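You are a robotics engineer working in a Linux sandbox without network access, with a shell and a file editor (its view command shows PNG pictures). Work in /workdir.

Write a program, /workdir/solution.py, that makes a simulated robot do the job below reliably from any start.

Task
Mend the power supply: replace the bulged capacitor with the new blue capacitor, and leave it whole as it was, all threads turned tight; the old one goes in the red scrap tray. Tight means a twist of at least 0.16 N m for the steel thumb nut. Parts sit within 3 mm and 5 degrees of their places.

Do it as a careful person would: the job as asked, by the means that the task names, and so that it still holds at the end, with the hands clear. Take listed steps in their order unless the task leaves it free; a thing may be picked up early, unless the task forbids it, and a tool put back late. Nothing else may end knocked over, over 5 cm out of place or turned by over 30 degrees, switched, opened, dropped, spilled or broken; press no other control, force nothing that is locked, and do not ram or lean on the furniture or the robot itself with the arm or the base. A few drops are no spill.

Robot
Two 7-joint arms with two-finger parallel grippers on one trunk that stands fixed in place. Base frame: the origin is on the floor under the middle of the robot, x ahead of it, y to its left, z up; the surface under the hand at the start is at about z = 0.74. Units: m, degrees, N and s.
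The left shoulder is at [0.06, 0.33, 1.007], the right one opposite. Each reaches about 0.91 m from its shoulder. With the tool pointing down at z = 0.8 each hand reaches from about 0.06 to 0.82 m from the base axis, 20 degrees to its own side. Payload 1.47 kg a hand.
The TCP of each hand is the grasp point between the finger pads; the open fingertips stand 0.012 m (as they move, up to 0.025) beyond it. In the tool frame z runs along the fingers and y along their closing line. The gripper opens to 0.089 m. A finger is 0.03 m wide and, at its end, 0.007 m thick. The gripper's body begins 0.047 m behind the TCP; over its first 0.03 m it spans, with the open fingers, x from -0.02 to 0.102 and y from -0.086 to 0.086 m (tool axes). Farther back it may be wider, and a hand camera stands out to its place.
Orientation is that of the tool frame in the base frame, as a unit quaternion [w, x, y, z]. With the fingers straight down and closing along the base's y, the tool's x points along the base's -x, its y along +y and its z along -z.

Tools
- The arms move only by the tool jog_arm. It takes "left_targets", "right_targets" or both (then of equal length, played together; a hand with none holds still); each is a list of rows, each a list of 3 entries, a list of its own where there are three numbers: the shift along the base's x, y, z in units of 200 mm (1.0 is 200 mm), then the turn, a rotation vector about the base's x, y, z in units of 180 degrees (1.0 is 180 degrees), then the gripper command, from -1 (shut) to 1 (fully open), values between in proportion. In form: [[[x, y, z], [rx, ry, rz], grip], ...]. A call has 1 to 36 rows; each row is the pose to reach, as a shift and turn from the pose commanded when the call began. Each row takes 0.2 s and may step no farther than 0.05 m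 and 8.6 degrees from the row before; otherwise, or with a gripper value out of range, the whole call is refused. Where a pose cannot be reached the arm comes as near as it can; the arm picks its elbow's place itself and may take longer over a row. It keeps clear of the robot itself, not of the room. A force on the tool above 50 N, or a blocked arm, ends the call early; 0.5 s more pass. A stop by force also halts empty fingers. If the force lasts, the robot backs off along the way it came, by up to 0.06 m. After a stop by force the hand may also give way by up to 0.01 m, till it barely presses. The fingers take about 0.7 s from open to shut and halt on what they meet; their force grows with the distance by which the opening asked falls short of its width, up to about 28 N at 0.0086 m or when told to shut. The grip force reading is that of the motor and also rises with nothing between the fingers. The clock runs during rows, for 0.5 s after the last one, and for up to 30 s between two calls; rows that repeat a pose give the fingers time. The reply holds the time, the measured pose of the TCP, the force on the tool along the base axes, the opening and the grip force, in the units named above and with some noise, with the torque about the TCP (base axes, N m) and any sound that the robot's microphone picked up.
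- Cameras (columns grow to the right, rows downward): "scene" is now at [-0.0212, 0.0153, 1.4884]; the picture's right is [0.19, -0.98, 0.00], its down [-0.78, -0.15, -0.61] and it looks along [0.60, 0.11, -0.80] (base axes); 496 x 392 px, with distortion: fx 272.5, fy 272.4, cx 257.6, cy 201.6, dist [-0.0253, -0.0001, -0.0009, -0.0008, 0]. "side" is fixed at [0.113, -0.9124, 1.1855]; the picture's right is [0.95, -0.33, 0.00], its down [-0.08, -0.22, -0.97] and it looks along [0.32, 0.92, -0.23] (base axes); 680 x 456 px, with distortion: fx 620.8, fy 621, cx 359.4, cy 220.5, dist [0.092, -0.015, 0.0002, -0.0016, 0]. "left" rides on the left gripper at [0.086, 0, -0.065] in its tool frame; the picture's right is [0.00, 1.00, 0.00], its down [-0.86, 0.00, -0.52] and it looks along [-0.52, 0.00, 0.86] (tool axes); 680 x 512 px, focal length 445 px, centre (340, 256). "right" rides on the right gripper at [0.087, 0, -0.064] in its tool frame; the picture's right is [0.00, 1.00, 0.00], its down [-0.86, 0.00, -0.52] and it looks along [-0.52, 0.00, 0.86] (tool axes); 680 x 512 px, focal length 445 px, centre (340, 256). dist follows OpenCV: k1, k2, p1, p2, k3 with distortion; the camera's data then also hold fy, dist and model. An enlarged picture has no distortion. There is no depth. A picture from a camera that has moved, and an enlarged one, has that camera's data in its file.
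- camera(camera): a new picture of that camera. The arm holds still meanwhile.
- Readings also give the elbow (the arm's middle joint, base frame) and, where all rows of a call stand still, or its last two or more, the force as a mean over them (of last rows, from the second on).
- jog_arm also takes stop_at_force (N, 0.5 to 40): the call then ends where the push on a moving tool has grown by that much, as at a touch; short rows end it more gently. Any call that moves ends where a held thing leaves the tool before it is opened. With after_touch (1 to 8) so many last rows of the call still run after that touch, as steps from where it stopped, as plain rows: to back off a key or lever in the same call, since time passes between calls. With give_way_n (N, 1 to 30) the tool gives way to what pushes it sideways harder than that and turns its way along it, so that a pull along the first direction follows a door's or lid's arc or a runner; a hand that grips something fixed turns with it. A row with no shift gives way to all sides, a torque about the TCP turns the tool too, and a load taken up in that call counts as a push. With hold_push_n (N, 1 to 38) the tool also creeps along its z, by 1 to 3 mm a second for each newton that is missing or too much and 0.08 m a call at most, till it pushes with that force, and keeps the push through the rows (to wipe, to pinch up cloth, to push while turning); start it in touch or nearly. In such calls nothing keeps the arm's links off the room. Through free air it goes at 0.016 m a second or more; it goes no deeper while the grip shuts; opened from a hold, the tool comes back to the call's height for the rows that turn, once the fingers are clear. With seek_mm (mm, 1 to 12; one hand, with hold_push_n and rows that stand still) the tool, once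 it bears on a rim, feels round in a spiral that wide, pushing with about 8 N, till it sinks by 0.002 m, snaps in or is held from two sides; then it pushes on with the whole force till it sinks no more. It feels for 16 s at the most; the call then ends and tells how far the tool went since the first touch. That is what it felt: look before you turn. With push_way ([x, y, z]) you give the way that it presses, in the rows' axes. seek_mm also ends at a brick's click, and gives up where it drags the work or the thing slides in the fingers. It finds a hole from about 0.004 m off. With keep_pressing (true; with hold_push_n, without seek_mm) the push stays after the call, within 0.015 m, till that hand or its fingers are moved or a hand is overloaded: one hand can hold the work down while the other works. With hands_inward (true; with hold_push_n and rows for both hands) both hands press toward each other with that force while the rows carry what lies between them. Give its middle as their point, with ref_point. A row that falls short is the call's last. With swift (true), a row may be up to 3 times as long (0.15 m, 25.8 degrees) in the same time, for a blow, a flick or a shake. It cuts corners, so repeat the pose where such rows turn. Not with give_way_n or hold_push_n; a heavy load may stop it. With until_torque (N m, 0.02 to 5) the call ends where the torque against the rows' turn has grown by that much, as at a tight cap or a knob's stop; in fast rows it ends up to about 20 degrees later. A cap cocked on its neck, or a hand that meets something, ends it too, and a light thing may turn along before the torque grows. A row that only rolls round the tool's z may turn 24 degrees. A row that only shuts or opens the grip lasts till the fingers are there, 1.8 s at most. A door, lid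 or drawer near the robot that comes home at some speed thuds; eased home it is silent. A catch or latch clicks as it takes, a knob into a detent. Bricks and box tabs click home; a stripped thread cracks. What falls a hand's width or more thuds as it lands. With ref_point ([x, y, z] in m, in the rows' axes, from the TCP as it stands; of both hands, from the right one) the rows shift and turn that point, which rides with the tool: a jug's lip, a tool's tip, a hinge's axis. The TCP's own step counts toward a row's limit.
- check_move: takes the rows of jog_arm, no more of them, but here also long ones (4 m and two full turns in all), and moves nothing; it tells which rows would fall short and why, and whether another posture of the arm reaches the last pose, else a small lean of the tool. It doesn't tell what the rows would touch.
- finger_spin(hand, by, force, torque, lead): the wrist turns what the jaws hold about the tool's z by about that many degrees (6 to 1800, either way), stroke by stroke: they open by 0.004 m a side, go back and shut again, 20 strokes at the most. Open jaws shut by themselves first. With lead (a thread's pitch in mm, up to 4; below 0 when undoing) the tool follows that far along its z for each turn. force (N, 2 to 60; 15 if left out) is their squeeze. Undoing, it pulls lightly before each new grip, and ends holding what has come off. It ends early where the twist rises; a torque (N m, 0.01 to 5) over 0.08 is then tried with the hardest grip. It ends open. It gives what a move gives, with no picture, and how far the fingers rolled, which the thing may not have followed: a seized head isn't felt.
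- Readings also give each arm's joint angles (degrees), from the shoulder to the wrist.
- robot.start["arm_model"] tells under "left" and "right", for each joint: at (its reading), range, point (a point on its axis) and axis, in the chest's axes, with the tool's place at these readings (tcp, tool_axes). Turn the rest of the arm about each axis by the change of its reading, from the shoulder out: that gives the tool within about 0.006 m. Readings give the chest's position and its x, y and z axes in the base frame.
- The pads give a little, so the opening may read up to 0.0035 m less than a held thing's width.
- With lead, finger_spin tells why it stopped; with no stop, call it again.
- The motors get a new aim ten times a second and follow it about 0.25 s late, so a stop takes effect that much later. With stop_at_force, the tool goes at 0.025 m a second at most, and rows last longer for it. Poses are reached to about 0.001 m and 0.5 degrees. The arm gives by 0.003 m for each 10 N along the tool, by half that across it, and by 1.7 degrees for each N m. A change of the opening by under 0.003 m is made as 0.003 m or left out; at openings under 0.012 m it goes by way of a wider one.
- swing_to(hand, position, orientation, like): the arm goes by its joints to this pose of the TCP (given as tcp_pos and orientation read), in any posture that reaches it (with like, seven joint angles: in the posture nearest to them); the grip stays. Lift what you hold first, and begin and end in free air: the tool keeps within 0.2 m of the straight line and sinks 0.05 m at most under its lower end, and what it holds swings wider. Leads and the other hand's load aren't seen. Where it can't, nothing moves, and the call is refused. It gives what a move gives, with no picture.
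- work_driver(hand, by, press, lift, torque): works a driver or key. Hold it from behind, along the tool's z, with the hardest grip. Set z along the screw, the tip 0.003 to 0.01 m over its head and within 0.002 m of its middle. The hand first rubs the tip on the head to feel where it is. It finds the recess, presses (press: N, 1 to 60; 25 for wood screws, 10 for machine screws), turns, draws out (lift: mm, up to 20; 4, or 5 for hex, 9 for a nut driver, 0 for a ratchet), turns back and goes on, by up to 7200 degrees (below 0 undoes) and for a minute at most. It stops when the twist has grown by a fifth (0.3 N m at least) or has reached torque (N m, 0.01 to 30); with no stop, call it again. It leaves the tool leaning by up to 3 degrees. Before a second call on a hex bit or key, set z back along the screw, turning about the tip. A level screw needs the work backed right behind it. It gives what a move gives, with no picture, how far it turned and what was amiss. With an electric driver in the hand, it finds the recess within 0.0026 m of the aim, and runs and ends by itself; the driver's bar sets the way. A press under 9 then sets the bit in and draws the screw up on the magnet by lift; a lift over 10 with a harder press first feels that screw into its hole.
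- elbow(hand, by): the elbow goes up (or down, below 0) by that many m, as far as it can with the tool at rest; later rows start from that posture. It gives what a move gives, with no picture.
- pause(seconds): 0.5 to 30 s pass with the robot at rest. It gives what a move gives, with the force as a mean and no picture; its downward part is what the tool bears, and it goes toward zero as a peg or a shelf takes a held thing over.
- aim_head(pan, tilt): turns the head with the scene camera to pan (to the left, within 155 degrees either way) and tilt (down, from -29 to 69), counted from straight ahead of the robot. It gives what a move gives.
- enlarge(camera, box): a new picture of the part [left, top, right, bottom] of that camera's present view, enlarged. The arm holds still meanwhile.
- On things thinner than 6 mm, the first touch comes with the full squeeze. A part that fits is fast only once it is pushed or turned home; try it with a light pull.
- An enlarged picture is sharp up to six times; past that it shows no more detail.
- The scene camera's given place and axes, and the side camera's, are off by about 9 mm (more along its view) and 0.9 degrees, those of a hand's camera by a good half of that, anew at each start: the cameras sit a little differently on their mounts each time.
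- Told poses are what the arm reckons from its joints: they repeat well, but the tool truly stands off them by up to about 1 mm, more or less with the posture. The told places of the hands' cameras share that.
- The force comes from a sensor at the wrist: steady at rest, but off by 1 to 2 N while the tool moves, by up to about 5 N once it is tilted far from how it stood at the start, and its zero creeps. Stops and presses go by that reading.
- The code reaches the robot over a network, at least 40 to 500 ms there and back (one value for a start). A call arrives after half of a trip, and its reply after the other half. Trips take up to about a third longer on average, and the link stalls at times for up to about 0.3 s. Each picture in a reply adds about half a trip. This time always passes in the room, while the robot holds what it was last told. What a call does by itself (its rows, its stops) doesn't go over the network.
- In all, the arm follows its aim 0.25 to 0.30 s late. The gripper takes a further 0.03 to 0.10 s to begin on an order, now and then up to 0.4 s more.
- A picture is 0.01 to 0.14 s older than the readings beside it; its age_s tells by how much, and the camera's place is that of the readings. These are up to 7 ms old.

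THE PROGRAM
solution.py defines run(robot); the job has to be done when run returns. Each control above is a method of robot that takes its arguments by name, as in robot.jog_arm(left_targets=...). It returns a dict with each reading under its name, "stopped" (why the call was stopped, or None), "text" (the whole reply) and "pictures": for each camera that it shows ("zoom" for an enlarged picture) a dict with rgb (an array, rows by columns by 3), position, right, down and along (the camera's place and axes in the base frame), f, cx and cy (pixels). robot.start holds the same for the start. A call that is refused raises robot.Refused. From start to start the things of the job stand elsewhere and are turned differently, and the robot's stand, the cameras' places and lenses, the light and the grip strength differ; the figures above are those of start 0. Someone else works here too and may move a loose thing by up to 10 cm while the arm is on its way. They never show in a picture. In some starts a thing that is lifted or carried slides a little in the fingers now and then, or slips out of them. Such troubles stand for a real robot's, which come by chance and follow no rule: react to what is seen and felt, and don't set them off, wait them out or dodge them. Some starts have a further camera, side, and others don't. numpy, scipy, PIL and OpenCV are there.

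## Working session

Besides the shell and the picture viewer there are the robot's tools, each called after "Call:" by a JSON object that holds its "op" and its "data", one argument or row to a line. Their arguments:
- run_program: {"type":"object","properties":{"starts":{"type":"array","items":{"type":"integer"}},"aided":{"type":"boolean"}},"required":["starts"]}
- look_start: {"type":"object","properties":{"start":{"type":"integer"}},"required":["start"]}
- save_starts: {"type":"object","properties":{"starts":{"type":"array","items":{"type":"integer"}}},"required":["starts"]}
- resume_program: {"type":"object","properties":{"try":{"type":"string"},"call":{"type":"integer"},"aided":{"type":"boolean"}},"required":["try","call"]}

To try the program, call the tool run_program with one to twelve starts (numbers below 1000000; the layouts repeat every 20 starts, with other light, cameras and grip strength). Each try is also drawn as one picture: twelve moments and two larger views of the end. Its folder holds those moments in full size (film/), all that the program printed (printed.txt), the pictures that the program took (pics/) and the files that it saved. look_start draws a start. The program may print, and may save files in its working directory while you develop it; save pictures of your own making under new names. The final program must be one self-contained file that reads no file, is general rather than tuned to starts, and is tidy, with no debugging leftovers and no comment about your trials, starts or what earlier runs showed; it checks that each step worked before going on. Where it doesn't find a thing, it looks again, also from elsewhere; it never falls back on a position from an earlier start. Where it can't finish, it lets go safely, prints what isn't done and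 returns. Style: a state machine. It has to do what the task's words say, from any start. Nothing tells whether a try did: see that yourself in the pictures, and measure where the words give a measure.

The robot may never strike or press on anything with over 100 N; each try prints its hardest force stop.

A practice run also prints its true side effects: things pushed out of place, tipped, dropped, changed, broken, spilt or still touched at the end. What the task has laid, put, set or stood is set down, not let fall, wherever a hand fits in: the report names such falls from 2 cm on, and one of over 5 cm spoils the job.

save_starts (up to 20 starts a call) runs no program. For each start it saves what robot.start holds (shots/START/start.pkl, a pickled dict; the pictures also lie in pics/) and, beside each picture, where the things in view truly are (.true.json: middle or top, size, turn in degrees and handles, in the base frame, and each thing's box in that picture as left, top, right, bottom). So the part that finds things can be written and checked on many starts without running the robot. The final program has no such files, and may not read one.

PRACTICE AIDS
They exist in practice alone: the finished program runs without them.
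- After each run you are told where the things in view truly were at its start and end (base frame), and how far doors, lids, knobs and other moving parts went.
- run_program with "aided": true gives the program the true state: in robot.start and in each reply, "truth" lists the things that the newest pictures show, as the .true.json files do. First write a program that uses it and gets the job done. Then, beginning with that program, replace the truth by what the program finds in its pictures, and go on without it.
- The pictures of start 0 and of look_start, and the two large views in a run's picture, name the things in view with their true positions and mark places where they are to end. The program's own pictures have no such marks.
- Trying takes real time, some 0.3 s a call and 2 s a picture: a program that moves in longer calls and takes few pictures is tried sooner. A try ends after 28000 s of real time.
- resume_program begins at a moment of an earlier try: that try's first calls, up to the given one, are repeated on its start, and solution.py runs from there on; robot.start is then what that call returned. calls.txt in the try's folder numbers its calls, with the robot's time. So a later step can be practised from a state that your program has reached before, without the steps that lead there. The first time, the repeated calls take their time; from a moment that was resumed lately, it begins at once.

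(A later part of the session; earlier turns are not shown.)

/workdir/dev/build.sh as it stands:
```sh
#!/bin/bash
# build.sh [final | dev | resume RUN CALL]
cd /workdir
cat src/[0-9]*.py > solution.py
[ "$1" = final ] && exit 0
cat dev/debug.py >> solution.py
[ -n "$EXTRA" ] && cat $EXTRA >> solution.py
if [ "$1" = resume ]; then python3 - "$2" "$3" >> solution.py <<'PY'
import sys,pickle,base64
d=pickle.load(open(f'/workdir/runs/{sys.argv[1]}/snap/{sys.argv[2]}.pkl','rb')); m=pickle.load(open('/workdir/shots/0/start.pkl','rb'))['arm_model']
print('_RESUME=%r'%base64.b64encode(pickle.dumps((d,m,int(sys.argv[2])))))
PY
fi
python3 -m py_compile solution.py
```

```bash
cd /workdir && sed -n 1,400p src/60_job.py
```

```text
# ---------------------------------------------------------------- the job

class State(Enum):
    SURVEY = auto()
    CALIBRATE = auto()
    PLAN = auto()
    SEARCH = auto()
    REVIEW = auto()
    FETCH = auto()
    MAKE_ROOM = auto()
    DRAG_OUT = auto()
    PARK = auto()
    UNDO_NUT = auto()
    LIFT_OFF = auto()
    FIND_OLD = auto()
    UNPLUG = auto()
    SCRAP_OLD = auto()
    CHECK_TRAY = auto()
    PLUG_IN = auto()
    PUT_ON = auto()
    START_NUT = auto()
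    TIGHTEN = auto()
    INSPECT = auto()
    RECOVER = auto()
    GIVE_UP = auto()
    DONE = auto()


class Repair:
    """The state machine. Each state is a method of the same name that returns the next state or raises Trouble."""
    MOST_SEARCHES, MOST_TROUBLES, MOST_VISITS = 3, 6, 14

    def __init__(self, robot):
        self.link = Link(robot)
        self.arms = [Arm(self.link, side) for side in ("left", "right")]
        self.bench = Bench(self.arms)
        self.part = self.grip = self.hold = self.bump = None
        self.scrapped = False
        self.troubles, self.visits = Counter(), Counter()

    def run(self, state=State.SURVEY):
        while state is not State.DONE:
            step = state, self.part
            self.visits[step] += 1
            if self.visits[step] > self.MOST_VISITS and state not in (State.PLAN, State.GIVE_UP):
                state = State.GIVE_UP
            try:
                state = getattr(self, state.name.lower())()
            except Trouble as trouble:
                print(f"{state.name.lower()}: {trouble}")
                self.troubles[step] += 1
                most = self.MOST_SEARCHES if state is State.SEARCH else self.MOST_TROUBLES
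                state = State.RECOVER if self.troubles[step] < most else State.GIVE_UP

    # ---- moving about

    def use(self, arm):
        """Hand the work to an arm; the other one goes out of the way."""
        if arm is not self.arm:
            self.rest()
            self.arm = arm

    def rest(self):
        self.travel(self.arm.rest_pose)

    def travel(self, goal, opening=None):
        """Go to a pose in free air. If the hand meets something on the way, bump says where it was heading."""
        arm = self.arm
        arm.opening = arm.opening if opening is None else opening
        earlier_bump, self.bump = self.bump, goal
        for last_try in (False, True):
            arm.follow(self.low_way(goal) if self.hold else self.high_way(goal), swift=not self.hold)
            arm.raise_elbow()
            if last_try or not arm.twisted or self.hold and arm.pose.near(goal, 0.008, 5):
                break
            arm.untwist()
        if not arm.pose.near(goal, 0.008, 5):
            raise Trouble(f"the {arm.side} arm fell short of its goal")
        self.bump = earlier_bump

    def high_way(self, goal):
        """The empty hand goes up, over everything and down."""
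        arm, start = self.arm, self.arm.aim
        points = hand_points(max(arm.opening, arm.width))
        sweep = np.array([pose.at(0.0).outer(points) for pose in [start, *arm.route(start, goal, step=0.015, swing=6)]])
        height = np.clip(self.bench.clutter().headroom(sweep).max(), BENCH_Z + 0.09, BENCH_Z + 0.37)
        ends = [pose if height < pose.pos[2] + 0.002 else arm.drawn_in(pose.at(height)) for pose in (start, goal)]
        return line(start, ends[0].pos, 0.03) + arm.route(*ends, swing=16) + line(ends[1], goal.pos, 0.025)

    def low_way(self, goal):
        """A load stays as low as things allow, also if it droops, so that it cannot fall far; it is turned where it is lowest."""
        arm, start, clutter = self.arm, self.arm.aim, self.bench.clutter(self.part)
        tip, droops = UP * tip_length(arm.width), (0, 30, 60) if abs(self.grip.slide) > 0.035 else (0,)
        points = np.vstack([hand_points(arm.width), *((self.hold.inner(self.part.points) - tip)
                                                      @ turn([0, -droop * np.sign(self.grip.slide), 0]) + tip for droop in droops)])
        turns, ways = [start, *arm.route(start, goal, swing=1)], []
        for first, last in ((0, 1), (0, 0.5), (0.5, 1)):
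            chain = [Pose(at_height(start.pos + (goal.pos - start.pos) * t, 0.0),
                          turns[round(np.interp(t, (first, last), (0, len(turns) - 1)))].axes) for t in np.linspace(0, 1, 100)]
            needs = ndimage.maximum_filter1d(clutter.headroom(np.array([pose.outer(points) for pose in chain])), 3)
            needs = np.array([start.pos[2], *np.ceil(needs.clip(max=BENCH_Z + 0.37) / 0.008) * 0.008, goal.pos[2]])
            heights = np.minimum(np.maximum.accumulate(needs), np.maximum.accumulate(needs[::-1])[::-1])[1:-1]
            ways.append(pace([start, *(pose.at(height) for pose, height in zip(chain, heights)), goal], 0.03, 8))
        way = min(ways, key=lambda way: sum(pose.pos[2] - min(start.pos[2], goal.pos[2]) + 0.02 + 9 * (abs(arm.wrist_angle(pose)) > 160)
                                            for pose in way))
        return [arm.drawn_in(pose) for pose in way[:-1]] + way[-1:]

    def look_at(self, point, height, afresh=False):
        """Take a hand camera's picture of a point from above; afresh asks for another side than the present one."""
        clutter, views = self.bench.clutter(), []
        for arm, wrist in itertools.product(self.arms, range(-135, 136, 15)):
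            yaw = arm.easy_yaw(point) + wrist
            wanted = Pose(at_height(point, height) + (0.06 - 0.4 * (height - point[2])) * heading(yaw), tool_axes(yaw))
            pose = arm.drawn_in(wanted)
            cost = (min(arm.strain(pose), 9) / 3 + arm.way_to(pose) + 20 * flat_distance(pose.pos, wanted.pos)
                    + 300 * max(0.0, 0.015 - clutter.gap(pose.outer(hand_points(JAW_OPEN))))
                    + 3 * (afresh and abs(wrap(yaw - split_axes(self.arm.pose.axes)[0])) < 80))
            views.append((cost, arm, pose))
        _, arm, pose = min(views, key=lambda view: view[0])
        self.use(arm)
        self.travel(pose, JAW_OPEN)
        return arm.look()

    def look_round(self, place, afresh=False):
        """Two wide pictures of a place from different sides."""
        return [self.look_at(at_height(place, BENCH_Z + 0.03), BENCH_Z + 0.27, afresh) for afresh in (afresh, True)]

    # ---- seeing

    def sightings(self, picture, part, around, radius, swing=180, floor=BENCH_Z):
        """For each way of resting on a level, that of around first, the best sighting of a part within radius of there."""
        others = self.bench.clutter(part)

        def possible(places):
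            if floor > BENCH_Z + 0.01:
                return abs(others.floors(places) - floor) < 0.003
            if part.shape.size < 0.06:
                return others.shows(places, picture.eye) & (others.gaps(places - UP * 0.006) > -0.003)
            return others.gaps(places - UP * 0.002) > -0.015

        for tilt in sorted(part.tilts, key=lambda tilt: tilt != part.tilt(around)):
            toppled = tilt != part.tilt(around)
            sighting = picture.find(part.lying_shape if tilt % 180 else part.shape, part.resting(around.pos, around.yaw, tilt, floor),
                                    radius + part.height * toppled, 180 if toppled else swing,
                                    possible if radius > 0.03 or toppled else None)
            beneath, ray = others.floors(part.middle(sighting.pose)) - floor, picture.eye - sighting.pose.pos
            raised = 0.002 < beneath < 0.008 and part is not self.bench.tray
            yield picture.fit(sighting.shape, sighting.pose.moved(ray * beneath / ray[2])) if raised else sighting

    def sight(self, picture, part, around, radius, swing=180, floor=BENCH_Z):
        """The best sighting of a loose part near a pose. A nut looks much the same either way up, so it gets no benefit of doubt."""
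        sightings, doubt = self.sightings(picture, part, around, radius, swing, floor), 0.08 * (part.shape is not NUT)
        first = next(sightings)
        if radius < 0.03 and first.merit + 2 * doubt > 0.88:
            return first
        return max([first, *sightings], key=lambda sighting: sighting.merit + doubt * (sighting is first))

    def locate(self, picture, part, radius=0.13):
        """Look for a loose part where it was, then on the bench around there. Tells whether it was found."""
        picture.screen = self.bench.clutter(part)
        if part.hidden(part.pose, picture.screen, picture.eye) > 0.7:
            return True
        if part.askew(part.pose):
            sighting = picture.find(part.shape, part.pose, 0.012)
            found = sighting.merit > 0.4
        else:
            sighting = self.sight(picture, part, part.pose, 0.02, 12, part.floor(part.pose))
            if sighting.merit < 0.66:
                sighting = max(sighting, self.sight(picture, part, part.pose, radius), key=lambda seen: seen.merit)
            found = sighting.sure or sighting.merit > 0.45 and sighting.pose.near(part.pose, 0.004, 3)
        if found:
            part.pose = sighting.pose
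        else:
            part.refuted += (part.pose,)
            part.lose(part.pose)
        return found

    def keep_track(self, picture, radius):
        """Follow up the other loose things in a picture, as far as it shows them well."""
        for other in self.bench.parts:
            if other is self.part or other.astray and other is not self.bench.old or other.fitted or other.pose is None:
                continue
            pixel = picture.project(other.pose.pos)
            if all(-60 < pixel) and all(pixel < np.add(picture.rgb.shape[1::-1], 60)):
                picture.screen = self.bench.clutter(other)
                sighting = next(self.sightings(picture, other, other.pose, 0.015, 8, other.floor(other.pose)))
                if sighting.merit < 0.55 and radius:
                    sighting = self.sight(picture, other, other.pose, radius)
                other.pose = sighting.pose if sighting.merit > 0.7 and sighting.seen > 0.5 else other.pose
        picture.screen = None

    def facing_stripe(self, picture, cap):
        """An upright capacitor's pose with x toward its stripe; where its top glares, from another side."""
        for further in range(4):
            pose = stripe_pose(picture, cap)
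            if pose:
                return pose
            picture = self.look_at(cap.pos, cap.pos[2] + 0.065 + 0.012 * further, afresh=True)
        raise Trouble("the capacitor's stripe does not show")

    def candidates(self, pictures, part, around):
        """The poses that a lost part may have in two pictures, on the bench or on other things, each after its merit."""
        others = self.bench.clutter(part)
        for picture in pictures:
            picture.screen = others
        if part.shape in PLATES:
            sightings = pictures[0].find_askew(pictures[1], part.shape, around.pos, 0.16)
            best = max(sightings, key=lambda sighting: sighting.merit)
            flat = pictures[0].fit(part.shape, part.resting(best.pose.pos, best.pose.yaw), also=pictures[1:])
            sightings = [flat] if flat.merit > best.merit - 0.08 and flat.pose.near(best.pose, 0.006, 15) else sightings
            return [(sighting.merit, sighting.pose) for sighting in sightings if sighting.merit > 0.48]
        tops = [(frame, math.hypot(*half[:2]) + 0.02, frame.pos[2] + half[2]) for frame, half in others.above(BENCH_Z + 0.012).boxes
                if part is not self.bench.tray and 0.02 < min(half[:2]) < 0.1 and flat_distance(frame.pos, around.pos) < 0.17
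                and self.bench.supply.inner(frame.pos)[1] < 0.06]
        found = []
        for (picture, other), (frame, radius, floor) in itertools.product((pictures, pictures[::-1]), [(around, 0.17, BENCH_Z), *tops]):
            for sighting in self.sightings(picture, part, frame, radius, floor=floor):
                if sighting.sure:
                    second = other.find(sighting.shape, sighting.pose, 0.008, 6)
                    found.append((sighting.merit + (second.support - 0.66) * second.seen, sighting.pose))
        return [(merit, pose) for merit, pose in found if merit > part.shape.least_merit + 0.05]

    def measure_hold(self):
        """See how the part sits in the fingers."""
        part, picture, tool = self.part, self.arm.look(at_load=True), self.arm.pose
        guess = tool @ self.hold.inverse()
        if part.shape in PLATES:
            hole = min(stud_places(guess, guess.pos[2]), key=lambda place: flat_distance(place, picture.eye))
            mark = picture.find(HOLE, Pose.level(hole), 0.012, free_height=True)
            if not mark.sure:
                raise Trouble(f"the hole of the {part.name} does not show in the fingers")
            sighting = picture.fit(part.shape, guess.moved(at_height(mark.pose.pos - hole, 0.0)))
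        else:
            sighting = picture.find(part.shape, guess, 0.012)
        tilts = [tool.axes[:, 1]] * (part.shape in PLATES)
        slid = picture.fit(part.shape, sighting.pose, (14, 8, 5, 3, 2), free_height=True, tilts=tilts)
        if slid.support > sighting.support and not slid.pose.near(sighting.pose, 0.002, 3):
            sighting = slid
        if sighting.support < 0.4:
            raise Trouble(f"the {part.name} does not sit well in the fingers")
        pose = part is self.bench.new and cross_pose(picture, sighting.pose) or sighting.pose
        self.hold = pose.inverse() @ tool

    # ---- taking and leaving

    def close_on(self, pose, grip, by_touch=False):
        """Lower the open jaws round the part from above its pose, and shut them. A fallen plate is gripped deep."""
        arm, part = self.arm, self.part
        tool, width, askew = part.tool_pose(pose, grip), part.width(pose, grip), not part.fitted and part.askew(pose)
        growth = (tip_length(width) - tip_length(arm.opening)) * -tool.axes[2, 2] + 0.0005
        shortfall = 0.004 + abs(pose.axes[2, 1]) * 0.01 if askew else np.clip(0.4 * part.depth, 0.002, 0.009) + grip.deeper
        self.bench.misses.append(tool)
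        met = arm.feel(tool.moved(-UP * (0.009 if askew else (growth + 0.004) * by_touch)), gentle=0.016 if askew else 0.008)
        if met < (by_touch and not askew) or arm.pose.pos[2] > tool.pos[2] + shortfall:
            self.bump = pose
            raise Trouble(f"the fingers did not get down round the {part.name}")
        if met:
            arm.rise(growth)
        full_width = 2 * part.half_width
        arm.squeeze(*((min(part.height, full_width), math.hypot(part.height, full_width)) if askew else (width, width)))
        self.bench.misses.pop()
        self.take_over(pose, grip)

    def take_over(self, pose, grip):
        """Note that the jaws hold the part, which they have centred; a plate that they hold flat they have levelled."""
        arm, part, tool = self.arm, self.part, self.arm.pose
        part.fitted, part.spot, part.refuted = False, part.spot if part.fitted or part.astray else pose, ()
        if part.tilt(pose) == UPTURNED:
            pose = pose.moved(rotation=UP * (grip.yaw + 90))
        if part.tilt(pose) == UPRIGHT:
            roll = math.degrees(math.asin(pose.axes[2, 1]))
            held = math.copysign(min(math.degrees(math.acos(min((arm.width + 0.002) / 2 / part.half_width, 1))), 35), roll)
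            pose = pose.moved(-tool.axes[:, 1] * tool.inner(pose.pos)[1], pose.axes[:, 0] * (held * (part.shape in PLATES) - roll))
        self.grip, self.hold, arm.load_width = grip, pose.inverse() @ tool, arm.width

    def let_go(self):
        """Open the jaws gently and draw the hand back along its fingers."""
        arm = self.arm
        width, self.hold = arm.width, None
        arm.jaws(width + 0.0055)
        arm.jaws(min(width + 0.014, JAW_OPEN))
        back = line(arm.aim, arm.aim.outer([0, 0, -0.032]), 0.011)
        arm.follow(back + line(back[-1], back[-1].pos + UP * (HOVER - 0.032), 0.02))

    def set_down(self, spot):
        """Carry the part to a pose and leave it there once it touches."""
        arm, tool = self.arm, on_bench(spot @ self.hold)
        doubt = 0.02 if self.part.pose and self.part.askew(self.part.pose) else 0.0
        again = 0.008 * bool(self.bench.blocked)
        leeway = (0.02 if self.part.shape in PLATES else min(self.part.depth - 0.003, 0.013)) + doubt + again
        self.bench.blocked.append(self.part.box(spot))
        self.travel(tool.moved(UP * (0.025 + doubt)))
        met = arm.feel(tool.moved(-UP * (0.008 + doubt / 2 + again)), gentle=0.022 + 1.5 * doubt + again)
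        if not met or arm.pose.pos[2] > tool.pos[2] + leeway:
            self.bump = spot
            raise Trouble(f"the {self.part.name} did not come to rest where it should")
        self.bench.blocked.pop()
        self.part.pose = spot
        self.let_go()

    def is_fast(self, free, lead_in=()):
        """After the poses of lead_in, pull lightly at what the jaws hold. If it is loose, it ends 10 mm higher."""
        arm = self.arm
        path = [arm.aim, *lead_in]
        arm.follow(path + [path[-1].moved(UP * 0.002)] * 3)
        return free - arm.support > 1.8 or arm.feel(arm.aim.moved(UP * 0.008), force=4)

    def unload(self, free):
        """Rise until the tool bears no more than it did in free air."""
        for _ in range(5):
            if self.arm.support - free < 1:
                break
            self.arm.rise(0.0003 * (self.arm.support - free))

    # ---- states: getting to know the bench

    def survey(self):
        for self.arm in self.arms:
            self.arm.opening = JAW_OPEN
            self.arm.follow(self.arm.route(self.arm.aim, self.arm.rest_pose, swing=16), swift=True)
            self.arm.raise_elbow()
        bench, cover = self.bench, self.bench.plates[0]
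        for pan in (None, 0, 35, -35):
            if pan is not None:
                self.link.call("aim_head", pan=pan, tilt=50)
            scene = Picture(self.link.call("camera", camera="scene")["pictures"]["scene"])
            sighting = scene.find(COVER, cover.home.moved([0.5, 0, 0]), 0.4, 180, reaches=(4, 2, 1.5))
            if sighting.sure:
                break
        else:
            raise Trouble("the supply does not show")
        facing_away = sighting.pose.axes[:, 1] @ sighting.pose.pos < 0
        bench.supply = Pose.level(at_height(sighting.pose.pos, 0.0), sighting.pose.yaw + 180 * facing_away)
        bench.front = bench_edge(scene, bench.supply, -bench.supply.axes[:, 1], (-0.1, 0.4))
        bench.left = bench_edge(scene, bench.supply, -bench.supply.axes[:, 0], (-0.15, 0.2))
        middle = bench.supply @ Pose.level([0.05, -0.08, BENCH_Z])
        pixels = scene.project(middle.outer(oblong(0.5, 0.44))).clip(0, np.array(scene.rgb.shape[1::-1]) - 1)
        box = [int(value) for value in (*pixels.min(axis=0), *pixels.max(axis=0))]
        close = Picture(self.link.call("enlarge", camera="scene", box=box)["pictures"]["zoom"])
        for part in (bench.tray, bench.block, bench.new):
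            sighting = self.sight(close, part, middle, 0.3)
            part.pose = sighting.pose if sighting.sure else None
        return State.CALIBRATE

    def calibrate(self):
        bench = self.bench
        for arm in self.arms[::-1]:
            if arm.supply:
                continue
            self.use(arm)
            near, far = sorted(stud_places(bench.supply, NUT_TOP_Z), key=lambda place: flat_distance(place, arm.shoulder))
            along = min((bench.supply.yaw, bench.supply.yaw + 180), key=lambda yaw: abs(wrap(yaw - arm.easy_yaw(near))))
            self.travel(arm.drawn_in(Pose((near + far) / 2 + UP * 0.115 - 0.025 * heading(along), tool_axes(along))), JAW_OPEN)
            pictures = [arm.look()]
            cover = pictures[0].find(COVER, bench.supply @ bench.plates[0].home, 0.06, 8, reaches=(24, 12, 6, 4), free_height=True)
            if cover.merit < 0.3:
                raise Trouble(f"the cover does not show to the {arm.side} hand")
            rough = cover.pose.at(0.0)
            near = min(stud_places(rough, NUT_TOP_Z), key=lambda place: flat_distance(place, near))
            order = 1 if arm.wrist_angle(arm.pose) < 0 else -1
            for wrist, offset in ((-120, (0, 0, 0.035)), (-60, (0.06, 0.025, 0.04)), (0, (0, 0, 0.035)),
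                                  (60, (0.06, -0.025, 0.04)), (120, (0, 0, 0.035))):
                axes = tool_axes(arm.easy_yaw(near) + order * wrist)
                self.travel(arm.drawn_in(Pose(near - axes @ offset, axes)))
                pictures.append(arm.look())
            arm.mount, arm.supply = adjust_mount(pictures, rough)
            for part in (bench.tray, bench.block, bench.new):
                part.pose = part.pose and arm.supply @ bench.supply.inverse() @ part.pose
            bench.supply = arm.supply
        for part in (*bench.nuts, *bench.plates, bench.new):
            bench.assign(part)
        bench.book_spots()
        return State.PLAN

    def plan(self):
        """Choose the next part and what to do with it."""
        bench = self.bench
        if bench.supply is None:
            return State.SURVEY
        if bench.new.arm is None:
            return State.CALIBRATE
        strays = ([part for part in bench.parts if part.in_the_way]
                  or [part for part in (*bench.plates, *bench.nuts, bench.new)
                      if part.astray and not (part.shape is NUT and self.troubles[State.SEARCH, part])])
        if bench.tray.pose is None:
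            steps = [(bench.tray, True, State.SEARCH)]
        elif self.bump:
            steps = [(None, True, State.REVIEW)]
        elif strays:
            steps = [(min(strays, key=lambda part: self.troubles[State.SEARCH, part] + self.troubles[State.FETCH, part]), True, State.FETCH)]
        elif not bench.new.fitted:
            steps = [(bench.new, bench.new.lies(bench.new.pose), State.FETCH),
                     *((nut, nut.fitted, State.UNDO_NUT) for nut in bench.nuts),
                     *((plate, plate.fitted, State.LIFT_OFF) for plate in bench.plates),
                     (bench.old, bench.old.fitted, State.FIND_OLD),
                     (bench.old, not self.scrapped, State.FETCH),
                     (bench.new, True, State.FETCH)]
```

```bash
cd /workdir && sed -n 401,820p src/60_job.py; cat dev/debug.py
```

```text
        else:
            steps = [*((plate, not plate.fitted, State.FETCH) for plate in bench.plates[::-1]),
                     *(step for nut in sorted(bench.nuts[::-1], key=lambda nut: self.troubles[State.SEARCH, nut])
                       for step in ((nut, not nut.fitted, State.FETCH), (nut, nut.twist < SURELY_TIGHT, State.TIGHTEN))),
                     (bench.old, not self.scrapped, State.FETCH),
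                     (None, True, State.INSPECT)]
        self.part, _, state = next(step for step in steps if step[1])
        return state

    def search(self):
        """Look for a lost part: on the studs if it was lost there, then from above in widening circles."""
        part, bench = self.part, self.bench
        last = part.last or bench.supply @ Pose.level([0.05, -0.12, BENCH_Z])
        if part in bench.nuts + bench.plates and flat_distance(last.pos, bench.home(part).pos) < 0.02:
            part.fitted = (self.nut_on_stud() if part.shape is NUT else self.plate_on_studs()) is not None
            if part.fitted:
                return State.PLAN
        rings = [last.pos + radius * heading(angle) for radius, step in ((0.02, 360), (0.18, 60), (0.36, 40))
                 for angle in range(0, 360, step)]
        rings = [place for place in rings if bench.inland(place) > -0.02 and bench.supply.inner(place)[1] < 0.18 and place[0] > 0.25]
        pictures = []
        for place in [last.pos, *rings]:
            pictures = self.look_round(place, afresh=bool(pictures))
            for picture in pictures:
                self.keep_track(picture, 0.0)
            for merit, pose in sorted(self.candidates(pictures, part, Pose.level(place, last.yaw)), key=lambda found: -found[0]):
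                refutals = sum(np.linalg.norm(part.middle(pose) - part.middle(other)) < 0.008 for other in part.refuted)
                if refutals == 0 or merit > 0.6 + 0.1 * refutals:
                    part.pose = pose
                    return State.PLAN
        part.refuted = ()
        raise Trouble(f"the {part.name} is nowhere to be seen")

    def review(self):
        """The hand has met something unforeseen: see where the loose things lie now."""
        place, self.bump, self.bench.blocked = self.bump.pos, None, []
        for picture in self.look_round(place):
            self.keep_track(picture, 0.11)
        return State.PLAN

    # ---- states: handling loose parts

    def fetch(self):
        """Take a part from the bench, with the grip for its next step if there is room and reach for that."""
        part, bench = self.part, self.bench
        if part.pose is None:
            return State.SEARCH
        useful = striped = None
        for looks in range(5):
            if part is bench.old and bench.in_tray(part):
                return State.CHECK_TRAY
            clutter = bench.clutter(part)
            options = [] if part.astray or part.in_the_way else bench.useful_grips(part, part.pose)
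            useful = bench.best_grip(part, part.pose, options, clutter, 0.0 if useful else 0.004)
            choice = useful or bench.best_grip(part, part.pose, bench.any_grips(part, part.pose), clutter, -0.003)
            if choice is None:
                return State.MAKE_ROOM
            arm, grip = choice
            hover = part.tool_pose(part.pose, grip).moved(UP * HOVER)
            opening = part.width(part.pose, grip) + 2 * grip.play
            if looks and arm is self.arm and arm.pose.near(hover, 0.015, 12) and abs(opening - arm.opening) < 0.002:
                break
            self.use(arm)
            self.travel(hover, opening)
            picture = arm.look()
            if not self.locate(picture, part):
                return State.SEARCH
            self.keep_track(picture, 0.0)
            if part is bench.new and not part.lies(part.pose) and not (striped and striped.near(part.pose, 0.005, 5)):
                striped = part.pose = self.facing_stripe(picture, part.pose)
        else:
            raise Trouble(f"the {part.name} does not keep its place")
        self.close_on(part.pose, grip, by_touch=part.tilt(part.pose) != UPRIGHT or part.height < 0.01)
        arm.rise(0.02, 0.007)
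        part.in_the_way = part.hemmed_in = False
        if part is bench.old:
            return State.SCRAP_OLD
        if not useful or part.tilt(part.pose) != UPRIGHT or not (part is bench.new or bench.new.fitted):
            return State.PARK
        return State.PLUG_IN if part is bench.new else State.START_NUT if part.shape is NUT else State.PUT_ON

    def make_room(self):
        """No hand can get at the part: have a neighbour moved away if that helps, else the part dragged out."""
        neighbour = None if self.part.in_the_way else self.bench.hindrance(self.part)
        if neighbour is None:
            return State.DRAG_OUT
        neighbour.in_the_way, self.part.hemmed_in = True, True
        return State.PLAN

    def drag_out(self):
        """Slide a part that no hand can get at into the open, with the shut fingertips pressed on its top."""
        part = self.part
        if not self.locate(self.look_at(part.pose.pos, max(BENCH_Z + 0.2, part.pose.pos[2] + 0.1), afresh=True), part):
            return State.SEARCH
        choice = self.bench.best_drag(part)
        if choice is None:
            raise Trouble(f"no hand can get at the {part.name}")
        arm, tool, shift = choice
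        self.use(arm)
        self.travel(tool.moved(UP * HOVER), 0.0)
        if not arm.feel(tool.moved(-UP * 0.01), gentle=0.025) or arm.pose.pos[2] > tool.pos[2] + 0.015:
            raise Trouble(f"the fingertips did not find the top of the {part.name}")
        arm.follow([arm.aim] * 4 + line(arm.aim, arm.aim.pos + shift * (1 + part.lies(part.pose)), 0.004),
                   hold_push_n=4, push_way=(-UP).tolist())
        arm.rise(0.03, 0.01)
        part.lose(part.pose.moved(shift))
        return State.SEARCH

    def park(self):
        """Set the held part down on the bench, righted as far as its grip allows."""
        part = self.part
        tilt = part.tilt(Pose(UP, tool_axes(0, self.grip.pitch - self.grip.righting)) @ self.hold.inverse())
        spot = self.bench.parking_spot(part, self.arm, self.hold, tilt)
        if spot is None:
            raise Trouble(f"there is no room for the {part.name}")
        part.spot = None
        self.set_down(spot)
        return State.PLAN

    # ---- states: taking the supply apart

    def nut_on_stud(self):
        """Hover over the nut's stud; tells where the nut's top is if it shows there, else None."""
        nut, arm = self.part, self.part.arm
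        self.use(arm)
        home = self.bench.home(nut)
        for end in (0, 0.6):
            self.travel(self.nut_tool(home.pos, end).moved(UP * 0.035), 2 * NUT_RADIUS + 0.012)
            picture = arm.look()
            sighting = picture.find(NUT, home, 0.012, free_height=True)
            if sighting.sure and flat_distance(sighting.pose.pos, home.pos) < 0.003:
                down = sighting.pose.pos[2] < NUT_TOP_Z + 0.0015
                return picture.fit(NUT, home).pose.pos if down else at_height(home.pos, sighting.pose.pos[2])
        return None

    def missing(self):
        """Note that the part is not in its place in the supply."""
        self.part.lose(self.bench.home(self.part))
        return State.SEARCH

    def nut_tool(self, top, end):
        """The tool's pose on a nut at one end of a stroke (1: counter-clockwise, -1: clockwise) or in its middle."""
        nut = self.part
        return nut.tool_pose(Pose.level(top, nut.arm.easy_yaw(top) + end * self.bench.sweep(nut)), Grip(0, nut.pitch))

    def wind_to(self, top, end):
        """Open the jaws round the nut and go to an end of the stroke."""
        arm, goal = self.arm, self.nut_tool(top, end)
        arm.opening, arm.load_width, aim = 2 * NUT_RADIUS + 0.012, None, arm.aim
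        angle = arm.wrist_angle(goal) - arm.wrist_angle(aim)
        angle += wrap(split_axes(goal.axes)[0] - split_axes(aim.axes)[0] - angle)
        above = aim.pos[2] > goal.pos[2] + 0.005
        arm.follow([aim] + screw(goal.at(aim.pos[2]) if above else goal, top, -angle, 20, lead=0)[::-1], swift=True)
        if above and arm.feel(goal):
            raise Trouble(f"the fingers did not get down round the {self.part.name}")

    def stroke(self, top, way):
        """The poses of a whole stroke with shut jaws (way 1: undoing, -1: tightening)."""
        self.arm.opening, self.arm.load_width = 0.0, 2 * NUT_RADIUS
        rolls = not self.part.pitch and flat_distance(self.arm.aim.pos, top) < 0.003
        return screw(self.arm.aim, top, way * 2 * self.bench.sweep(self.part), 20 if rolls else 8.3)

    def undo_nut(self):
        nut, arm, top = self.part, self.part.arm, self.nut_on_stud()
        if top is None:
            return self.missing()
        lead = THREAD_PITCH * self.bench.sweep(nut) / 180
        nut.twist = 0.0
        for _ in range(math.ceil(12 * THREAD_PITCH / lead)):
            self.wind_to(top, -1)
            fast = self.is_fast(arm.support, self.stroke(top, 1)[1:])
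            top = at_height(top, min(top[2] + lead, STUD_TIP_Z + NUT_HEIGHT - 0.002))
            if not fast:
                rise = arm.pose.pos[2] - self.nut_tool(top, 1).pos[2]
                self.take_over(Pose.level(top + UP * rise, split_axes(arm.pose.axes)[0]), Grip(0, nut.pitch))
                return State.PARK
        raise Trouble(f"the {nut.name} does not come off")

    def plate_on_studs(self):
        """Hover over the plate's place in the supply; tells its pose if it lies flat there, else None."""
        plate = self.part
        self.use(plate.arm)
        home, grip = self.bench.home(plate), self.bench.home_grip(plate)
        self.travel(plate.tool_pose(home, grip).moved(UP * HOVER), plate.width(home, grip) + 2 * grip.play)
        sighting = self.arm.look().find(plate.shape, home, 0.008, 3, free_height=True)
        return sighting.pose.at(home.pos[2]) if sighting.sure and sighting.pose.near(home, 0.0035, 1.5) else None

    def lift_off(self):
        plate, pose = self.part, self.plate_on_studs()
        if pose is None:
            return self.missing()
        self.close_on(pose, self.bench.lifting_grip(plate))
        self.arm.rise(STUD_TIP_Z + 0.008 - pose.pos[2] + plate.height, 0.004 + plate.height / 15)
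        return State.PARK

    def look_at_sockets(self, arm):
        self.use(arm)
        middle = arm.supply.at(CAP_TOP_Z)
        along = min((middle.yaw, middle.yaw + 180), key=lambda yaw: abs(wrap(yaw - arm.easy_yaw(middle.pos))))
        self.travel(arm.drawn_in(Pose(middle.pos + UP * 0.075 + 0.005 * heading(along), tool_axes(along))), JAW_OPEN)
        return arm.look()

    def find_old(self):
        bench, old = self.bench, self.bench.old
        picture = self.look_at_sockets(bench.plates[-1].arm)
        rim = circle(CAP_RADIUS - 0.0015, -0.001)
        brownness = [picture.share(BROWN, self.arm.supply @ socket, rim) - picture.share(BLUE, self.arm.supply @ socket, rim)
                     for socket in bench.sockets]
        if np.diff(sorted(brownness))[-1] < 0.3:
            raise Trouble("no capacitor stands out as the bulged one")
        old.home = bench.new.home = bench.sockets[int(np.argmax(brownness))]
        for cap in (old, bench.new):
            bench.assign(cap)
        return State.UNPLUG

    def unplug(self):
        cap = self.part
        self.use(cap.arm)
        home, grip = self.bench.home(cap), self.bench.home_grip(cap)
        self.travel(cap.tool_pose(home, grip).moved(UP * 0.05), 2 * (CAP_RADIUS + grip.play))
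        self.close_on(home, grip)
        self.arm.rise(0.025, 0.002)
        return State.SCRAP_OLD if cap is self.bench.old else State.PARK

    def scrap_old(self):
        bench, arm, old, tray = self.bench, self.arm, self.bench.old, self.bench.tray
        tilt = old.tilt(arm.pose @ self.hold.inverse())
        for looks in range(4):
            spots = [old.resting(tray.pose.pos, yaw, tilt, TRAY_FLOOR_Z) for yaw in range(0, 360, 10)]
            spots = [spot.moved(at_height(spot.axes[:, 2], 0) * CAP_LENGTH / 2) for spot in spots]
            clutter = bench.clutter(old, tray)
            costs = [arm.strain(spot @ self.hold, HOVER) + arm.way_to(spot @ self.hold)
                     + 200 * max(0.0, 0.014 - bench.hand_gap(clutter, spot @ self.hold, arm.width + 0.014)) for spot in spots]
            if min(costs) == math.inf:
                return State.PARK
            spot = spots[int(np.argmin(costs))]
            hover = (spot @ self.hold).moved(UP * 0.045)
            if looks and flat_distance(arm.pose.pos, hover.pos) < 0.02:
                break
            self.travel(arm.drawn_in(hover))
            if not self.locate(arm.look(load=[self.hold.inner(solid) for solid in old.shape.solids]), tray):
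                return State.PARK
        self.set_down(spot)
        return State.CHECK_TRAY

    def check_tray(self):
        """See whether the old capacitor is in the tray."""
        old, tray = self.bench.old, self.bench.tray
        picture = self.look_at(tray.pose.pos, BENCH_Z + 0.18)
        if not self.locate(picture, tray):
            return State.PLAN
        old.pose = old.pose or old.resting(tray.pose.pos, floor=TRAY_FLOOR_Z)
        self.scrapped = self.locate(picture, old) and self.bench.in_tray(old)
        return State.PLAN

    # ---- states: putting it together

    def line_up(self, home, rise, gap):
        """Hover by rise over the part's place, see how it sits in the fingers, and line it up by gap over its place."""
        self.travel((home @ self.hold).moved(UP * rise))
        self.measure_hold()
        seat = home @ self.hold
        if self.arm.feel(seat.moved(UP * gap), gentle=0.002):
            raise Trouble(f"the {self.part.name} met something on its way in")
        return seat

    def plug_in(self):
        cap, arm = self.part, self.arm
        seat = self.line_up(self.bench.home(cap), 0.03, PLUG_LENGTH + 0.003)
        free = arm.support
        arm.feel(seat, gentle=0.02)
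        if arm.pose.pos[2] > seat.pos[2] + PLUG_LENGTH - 0.0005:
            arm.press(10, seek_mm=4)
            arm.follow(arm.route(arm.aim, seat.at(arm.aim.pos[2])))
        for push in (20, 27, 34):
            arm.press(push, rows=10)
            self.unload(free)
            arm.reckon(arm.pose, True)
            arm.follow(arm.route(arm.aim, seat.at(arm.aim.pos[2])))
            if arm.pose.pos[2] < seat.pos[2] + 0.002 and self.is_fast(free):
                break
        else:
            raise Trouble("the new capacitor does not click home")
        cap.fitted = True
        self.let_go()
        picture = self.look_at_sockets(arm)
        home = self.bench.home(cap)
        sighting = picture.find(NEW_CAP, home, 0.006)
        if not sighting.sure or not self.facing_stripe(picture, sighting.pose).near(home, 0.0025, 3.5):
            print("the new capacitor does not stand true in its socket")
            return State.UNPLUG
        return State.PLAN

    def put_on(self):
        plate, arm = self.part, self.arm
        home = self.bench.home(plate)
        tips = STUD_TIP_Z - home.pos[2] + (0.003 if plate.shape is COVER else plate.height)
        seat = self.line_up(home, STUD_TIP_Z + 0.012 - home.pos[2] + plate.height, tips + 0.003)
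        for miss in [radius * heading(home.yaw + angle) for radius, step in ((0.0, 360), (0.001, 60), (0.002, 30))
                     for angle in range(30, 390, step)]:
            arm.feel(seat.moved(miss - UP * 0.004), gentle=0.04)
            if arm.pose.pos[2] < seat.pos[2] + 0.005:
                break
            arm.rise(seat.pos[2] + tips + 0.003 - arm.aim.pos[2])
        else:
            raise Trouble(f"the {plate.name} does not go over the studs")
        plate.fitted, arm.supply = True, arm.supply.moved(miss)
        self.let_go()
        return State.PLAN if self.plate_on_studs() else self.missing()

    def start_nut(self):
        """Set the nut on its stud and turn it until the thread has caught."""
        nut, arm = self.part, self.arm
        top = at_height(self.bench.home(nut).pos, STUD_TIP_Z + NUT_HEIGHT)
        on_tip = Pose.level(top, arm.easy_yaw(top) + self.bench.sweep(nut) - self.grip.yaw)
        for _ in range(3):
            seat = self.line_up(on_tip, 0.014, 0.003)
            free = arm.support
            arm.feel(seat.moved(-UP * 0.008), gentle=0.012)
            if arm.pose.pos[2] > seat.pos[2] - 0.001:
                arm.press(4, seek_mm=3)
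            arm.follow(self.stroke(top, -1), hold_push_n=3, push_way=(-UP).tolist())
            self.unload(free)
            if self.is_fast(free):
                nut.fitted, nut.pose = True, arm.pose @ self.hold.inverse()
                self.hold = None
                return State.TIGHTEN
        raise Trouble(f"the thread of the {nut.name} does not catch")

    def tighten(self):
        nut, arm = self.part, self.part.arm
        top = nut.pose.pos if arm is self.arm and arm.loaded else self.nut_on_stud()
        if top is None:
            return self.missing()
        top = at_height(self.bench.home(nut).pos, top[2])
        lead = THREAD_PITCH * self.bench.sweep(nut) / 180
        firm_strokes = 0
        for _ in range(math.ceil(12 * THREAD_PITCH / lead)):
            self.wind_to(top, 1)
            slack = self.twist_about(top)
            if arm.follow(self.stroke(top, -1), until_torque=0.1):
                firm_strokes += 1
                for _ in range(16):
                    arm.follow(screw(arm.aim, top, -3.5, 3.5)[1:] * 3)
                    nut.twist = max(nut.twist, self.twist_about(top) - slack)
                    if nut.twist > WELL_TIGHT or arm.wrist_angle(arm.pose) < -self.bench.sweep(nut) - 8:
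                        break
            top = at_height(top, max(top[2] - lead, NUT_TOP_Z))
            if nut.twist > WELL_TIGHT or firm_strokes == 3 and nut.twist > SURELY_TIGHT or firm_strokes == 5:
                break
        self.let_go()
        if nut.twist < SURELY_TIGHT:
            raise Trouble(f"the {nut.name} does not get tight")
        top = self.nut_on_stud()
        if top is None:
            return self.missing()
        if top[2] > NUT_TOP_Z + 0.0025:
            print(f"the {nut.name} binds before it is down")
            return State.UNDO_NUT
        return State.PLAN

    def twist_about(self, axis):
        """The counter-clockwise torque on the tool about the vertical through a point."""
        arm = self.arm
        return float((arm.reading("wrist_torque") + np.cross(arm.pose.pos - axis, arm.reading("force")))[2])

    # ---- states: the end, and trouble

    def inspect(self):
        self.check_tray()
        if not self.scrapped or self.bench.tray.pose is None:
            return State.PLAN
        self.travel(self.arm.rest_pose, JAW_OPEN)
        print("The supply is mended: " + ", ".join(f"{nut.name} {nut.twist:.2f} N m" for nut in self.bench.nuts))
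        return State.DONE

    def recover(self):
        """Get the hand free: a part that it still holds goes back on the bench."""
        arm, part = self.arm, self.part
        if self.hold and arm.loaded and not arm.feel(arm.aim.moved(UP * 0.02), force=8):
            return State.PARK
        if self.hold:
            part.lose(arm.pose @ self.hold.inverse())
            self.let_go()
            return State.SEARCH
        arm.jaws(min(max(arm.opening, arm.width + 0.012), JAW_OPEN))
        if arm.pose.pos[2] < BENCH_Z + 0.18:
            arm.rise(0.04)
        return State.PLAN

    def give_up(self):
        bench = self.bench
        try:
            if self.hold and self.arm.loaded:
                self.arm.feel(self.arm.aim.at(BENCH_Z))
                self.let_go()
            self.hold = None
            self.arm.jaws(JAW_OPEN)
            if bench.supply:
                self.travel(self.arm.rest_pose)
        except Trouble as trouble:
            print(f"could not clear the hands: {trouble}")
        undone = [f"the {part.name} is not in its place" for part in (bench.new, *bench.plates, *bench.nuts) if not part.fitted]
        undone += [f"the {nut.name} is not known to be tight" for nut in bench.nuts if nut.twist < TIGHT]
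        undone += [] if self.scrapped else ["the bulged capacitor is not in the scrap tray"]
        print("Not done: " + "; ".join(undone or ["the last check"]))
        return State.DONE


def run(robot):
    Repair(robot).run()


# ================= dev only
import pickle, os, traceback, time as _time
np.set_printoptions(precision=4, suppress=True, linewidth=170)
_N=[0]; _P=[0]; _LOG=[]
def _dump(name,obj):
    if not os.environ.get('REPLAY'):
        with open(name,'ab') as f: pickle.dump(obj,f)
def log(*a):
    line=' '.join(str(x) for x in a)
    if os.environ.get('REPLAY'): _print(line)
    else:
        with open('log.txt','a') as f: f.write(line+'\n')
import builtins
_print=builtins.print
def print(*a):
    log('PRINT',*a)
    if not os.environ.get('REPLAY'): _print(_N[0],*a)
_call0=Link.call
def _call(self,name,**kw):
    r=_call0(self,name,**kw); _N[0]+=1
    rec={k:v for k,v in r.items() if k!='pictures'}
    rec['pictures']={c:dict(p,rgb=None) for c,p in r.get('pictures',{}).items()}
    for p in r.get('pictures',{}).values(): p['n']=_N[0]
    _dump('rec.pkl',(name,kw,rec))
    if name=='jog_arm':
        h='left' if 'left_targets' in kw else 'right'; rows=kw[h+'_targets']; T=Pose(np.array(r[h+'_tcp_pos']),Rotation.from_quat(np.roll(r[h+'_orientation'],-1)).as_matrix()); y,l=split_axes(T.axes)
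        log(f"  {_N[0]} t={r['t']:.1f} {h[0]} n={len(rows)} d={(np.array(rows[-1][0])*200).round(1)} r={np.linalg.norm(rows[-1][1])*180:.1f} {({k:v for k,v in kw.items() if 'targets' not in k and k!='push_way'}) or ''} p={T.pos} y={y:.1f} l={l[:2].round(1)} F={r[h+'_force']} Tz={r[h+'_wrist_torque'][2]} w={r[h+'_gripper_width']} g={r[h+'_gripper_force']} J7={r[h+'_joint angles'][6]:.0f} J4={r[h+'_joint angles'][3]:.0f}", ('STOP '+r['stopped'][:110]) if r.get('stopped') else '', *[l for l in r['text'].split('\n') if l.startswith('heard') or 'short' in l])
    else: log(f"  {_N[0]} {name} {kw}")
    return r
Link.call=_call
_NAMES={id(v):k for k,v in list(globals().items()) if isinstance(v,Shape)}
_find0=Picture.find
def _find(self,shape,pose,radius,*a,**k):
    t=_time.process_time(); s=_find0(self,shape,pose,radius,*a,**k)
    _dump('fits.pkl',(self.data.get('n'),_NAMES[id(shape)],self.eye,self.axes,s.pose.pos,s.pose.axes,s.merit,s.seen))
    log(f"     fit {_NAMES[id(shape)]} pic{self.data.get('n')} r={radius:.2f} {s.pose.pos} d={((s.pose.pos-pose.pos)*1000).round(1)} yaw={s.pose.yaw:.2f} sup={s.support:.2f} seen={s.seen:.2f} tint={s.tint:.2f} {'OK' if s.sure else 'no'} {_time.process_time()-t:.1f}s")
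    return s
Picture.find=_find
def _wrap(name):
    f=getattr(Repair,name)
    def g(self,*a,**k):
        if name!='plan': log(f"== {name} {self.part.name if self.part else ''} (call {_N[0]}, t={self.link.readings['t']:.0f})")
        if name=='plan' and not os.environ.get('REPLAY'):
            os.makedirs('snap',exist_ok=True); robot=self.link.robot; rd=self.link.readings
            try: pickle.dump(_freeze(self),open(f'snap/{_N[0]}.pkl','wb'))
            finally: pass
        return f(self,*a,**k)
    setattr(Repair,name,g)
def _freeze(J):
    B=J.bench; P=lambda p:p and (p.pos,p.axes)
    return dict(arm=J.arms.index(J.arm),scrapped=J.scrapped,supply=P(B.supply),front=B.front,left=B.left,
        arms=[(a.opening,a.mount,P(a.supply)) for a in J.arms],
        parts=[(P(p.home),P(p.pose),P(p.spot),p.fitted,p.arm and J.arms.index(p.arm),p.pitch,p.twist) for p in B.parts],last=[P(p.last) for p in B.parts])
def _thaw(J,d):
    B=J.bench; P=lambda p:p and Pose(*p)
    J.arm=J.arms[d['arm']]; J.scrapped=d['scrapped']; B.supply=P(d['supply']); B.front=d['front']; B.left=d['left']
    for a,(o,m,s) in zip(J.arms,d['arms']): a.opening,a.mount,a.supply=o,m,P(s)
    for p,(h,po,sp,f,a,pi,tw) in zip(B.parts,d['parts']): p.home,p.pose,p.spot,p.fitted,p.arm,p.pitch,p.twist=P(h),P(po),P(sp),f,(None if a is None else J.arms[a]),pi,tw
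    for p,l in zip(B.parts,d.get('last',[])): p.last=P(l)
for _s in State:
    if _s is not State.DONE: _wrap(_s.name.lower())
_RESUME=None
def run(robot):
    if 'arm_model' in robot.start: _dump('start.pkl',{k:v for k,v in robot.start.items() if k!='pictures'})
    try:
        if _RESUME:
            import base64
            d,model,n=pickle.loads(base64.b64decode(_RESUME)); robot.start.setdefault('arm_model',model); _N[0]=n
            J=Repair(robot); _thaw(J,d); J.run(State.PLAN)
        else: Repair(robot).run()
    except Exception:
        print(traceback.format_exc()[-900:])
```

```bash
cd /workdir && dev/build.sh dev
```

```text
(no output)
```

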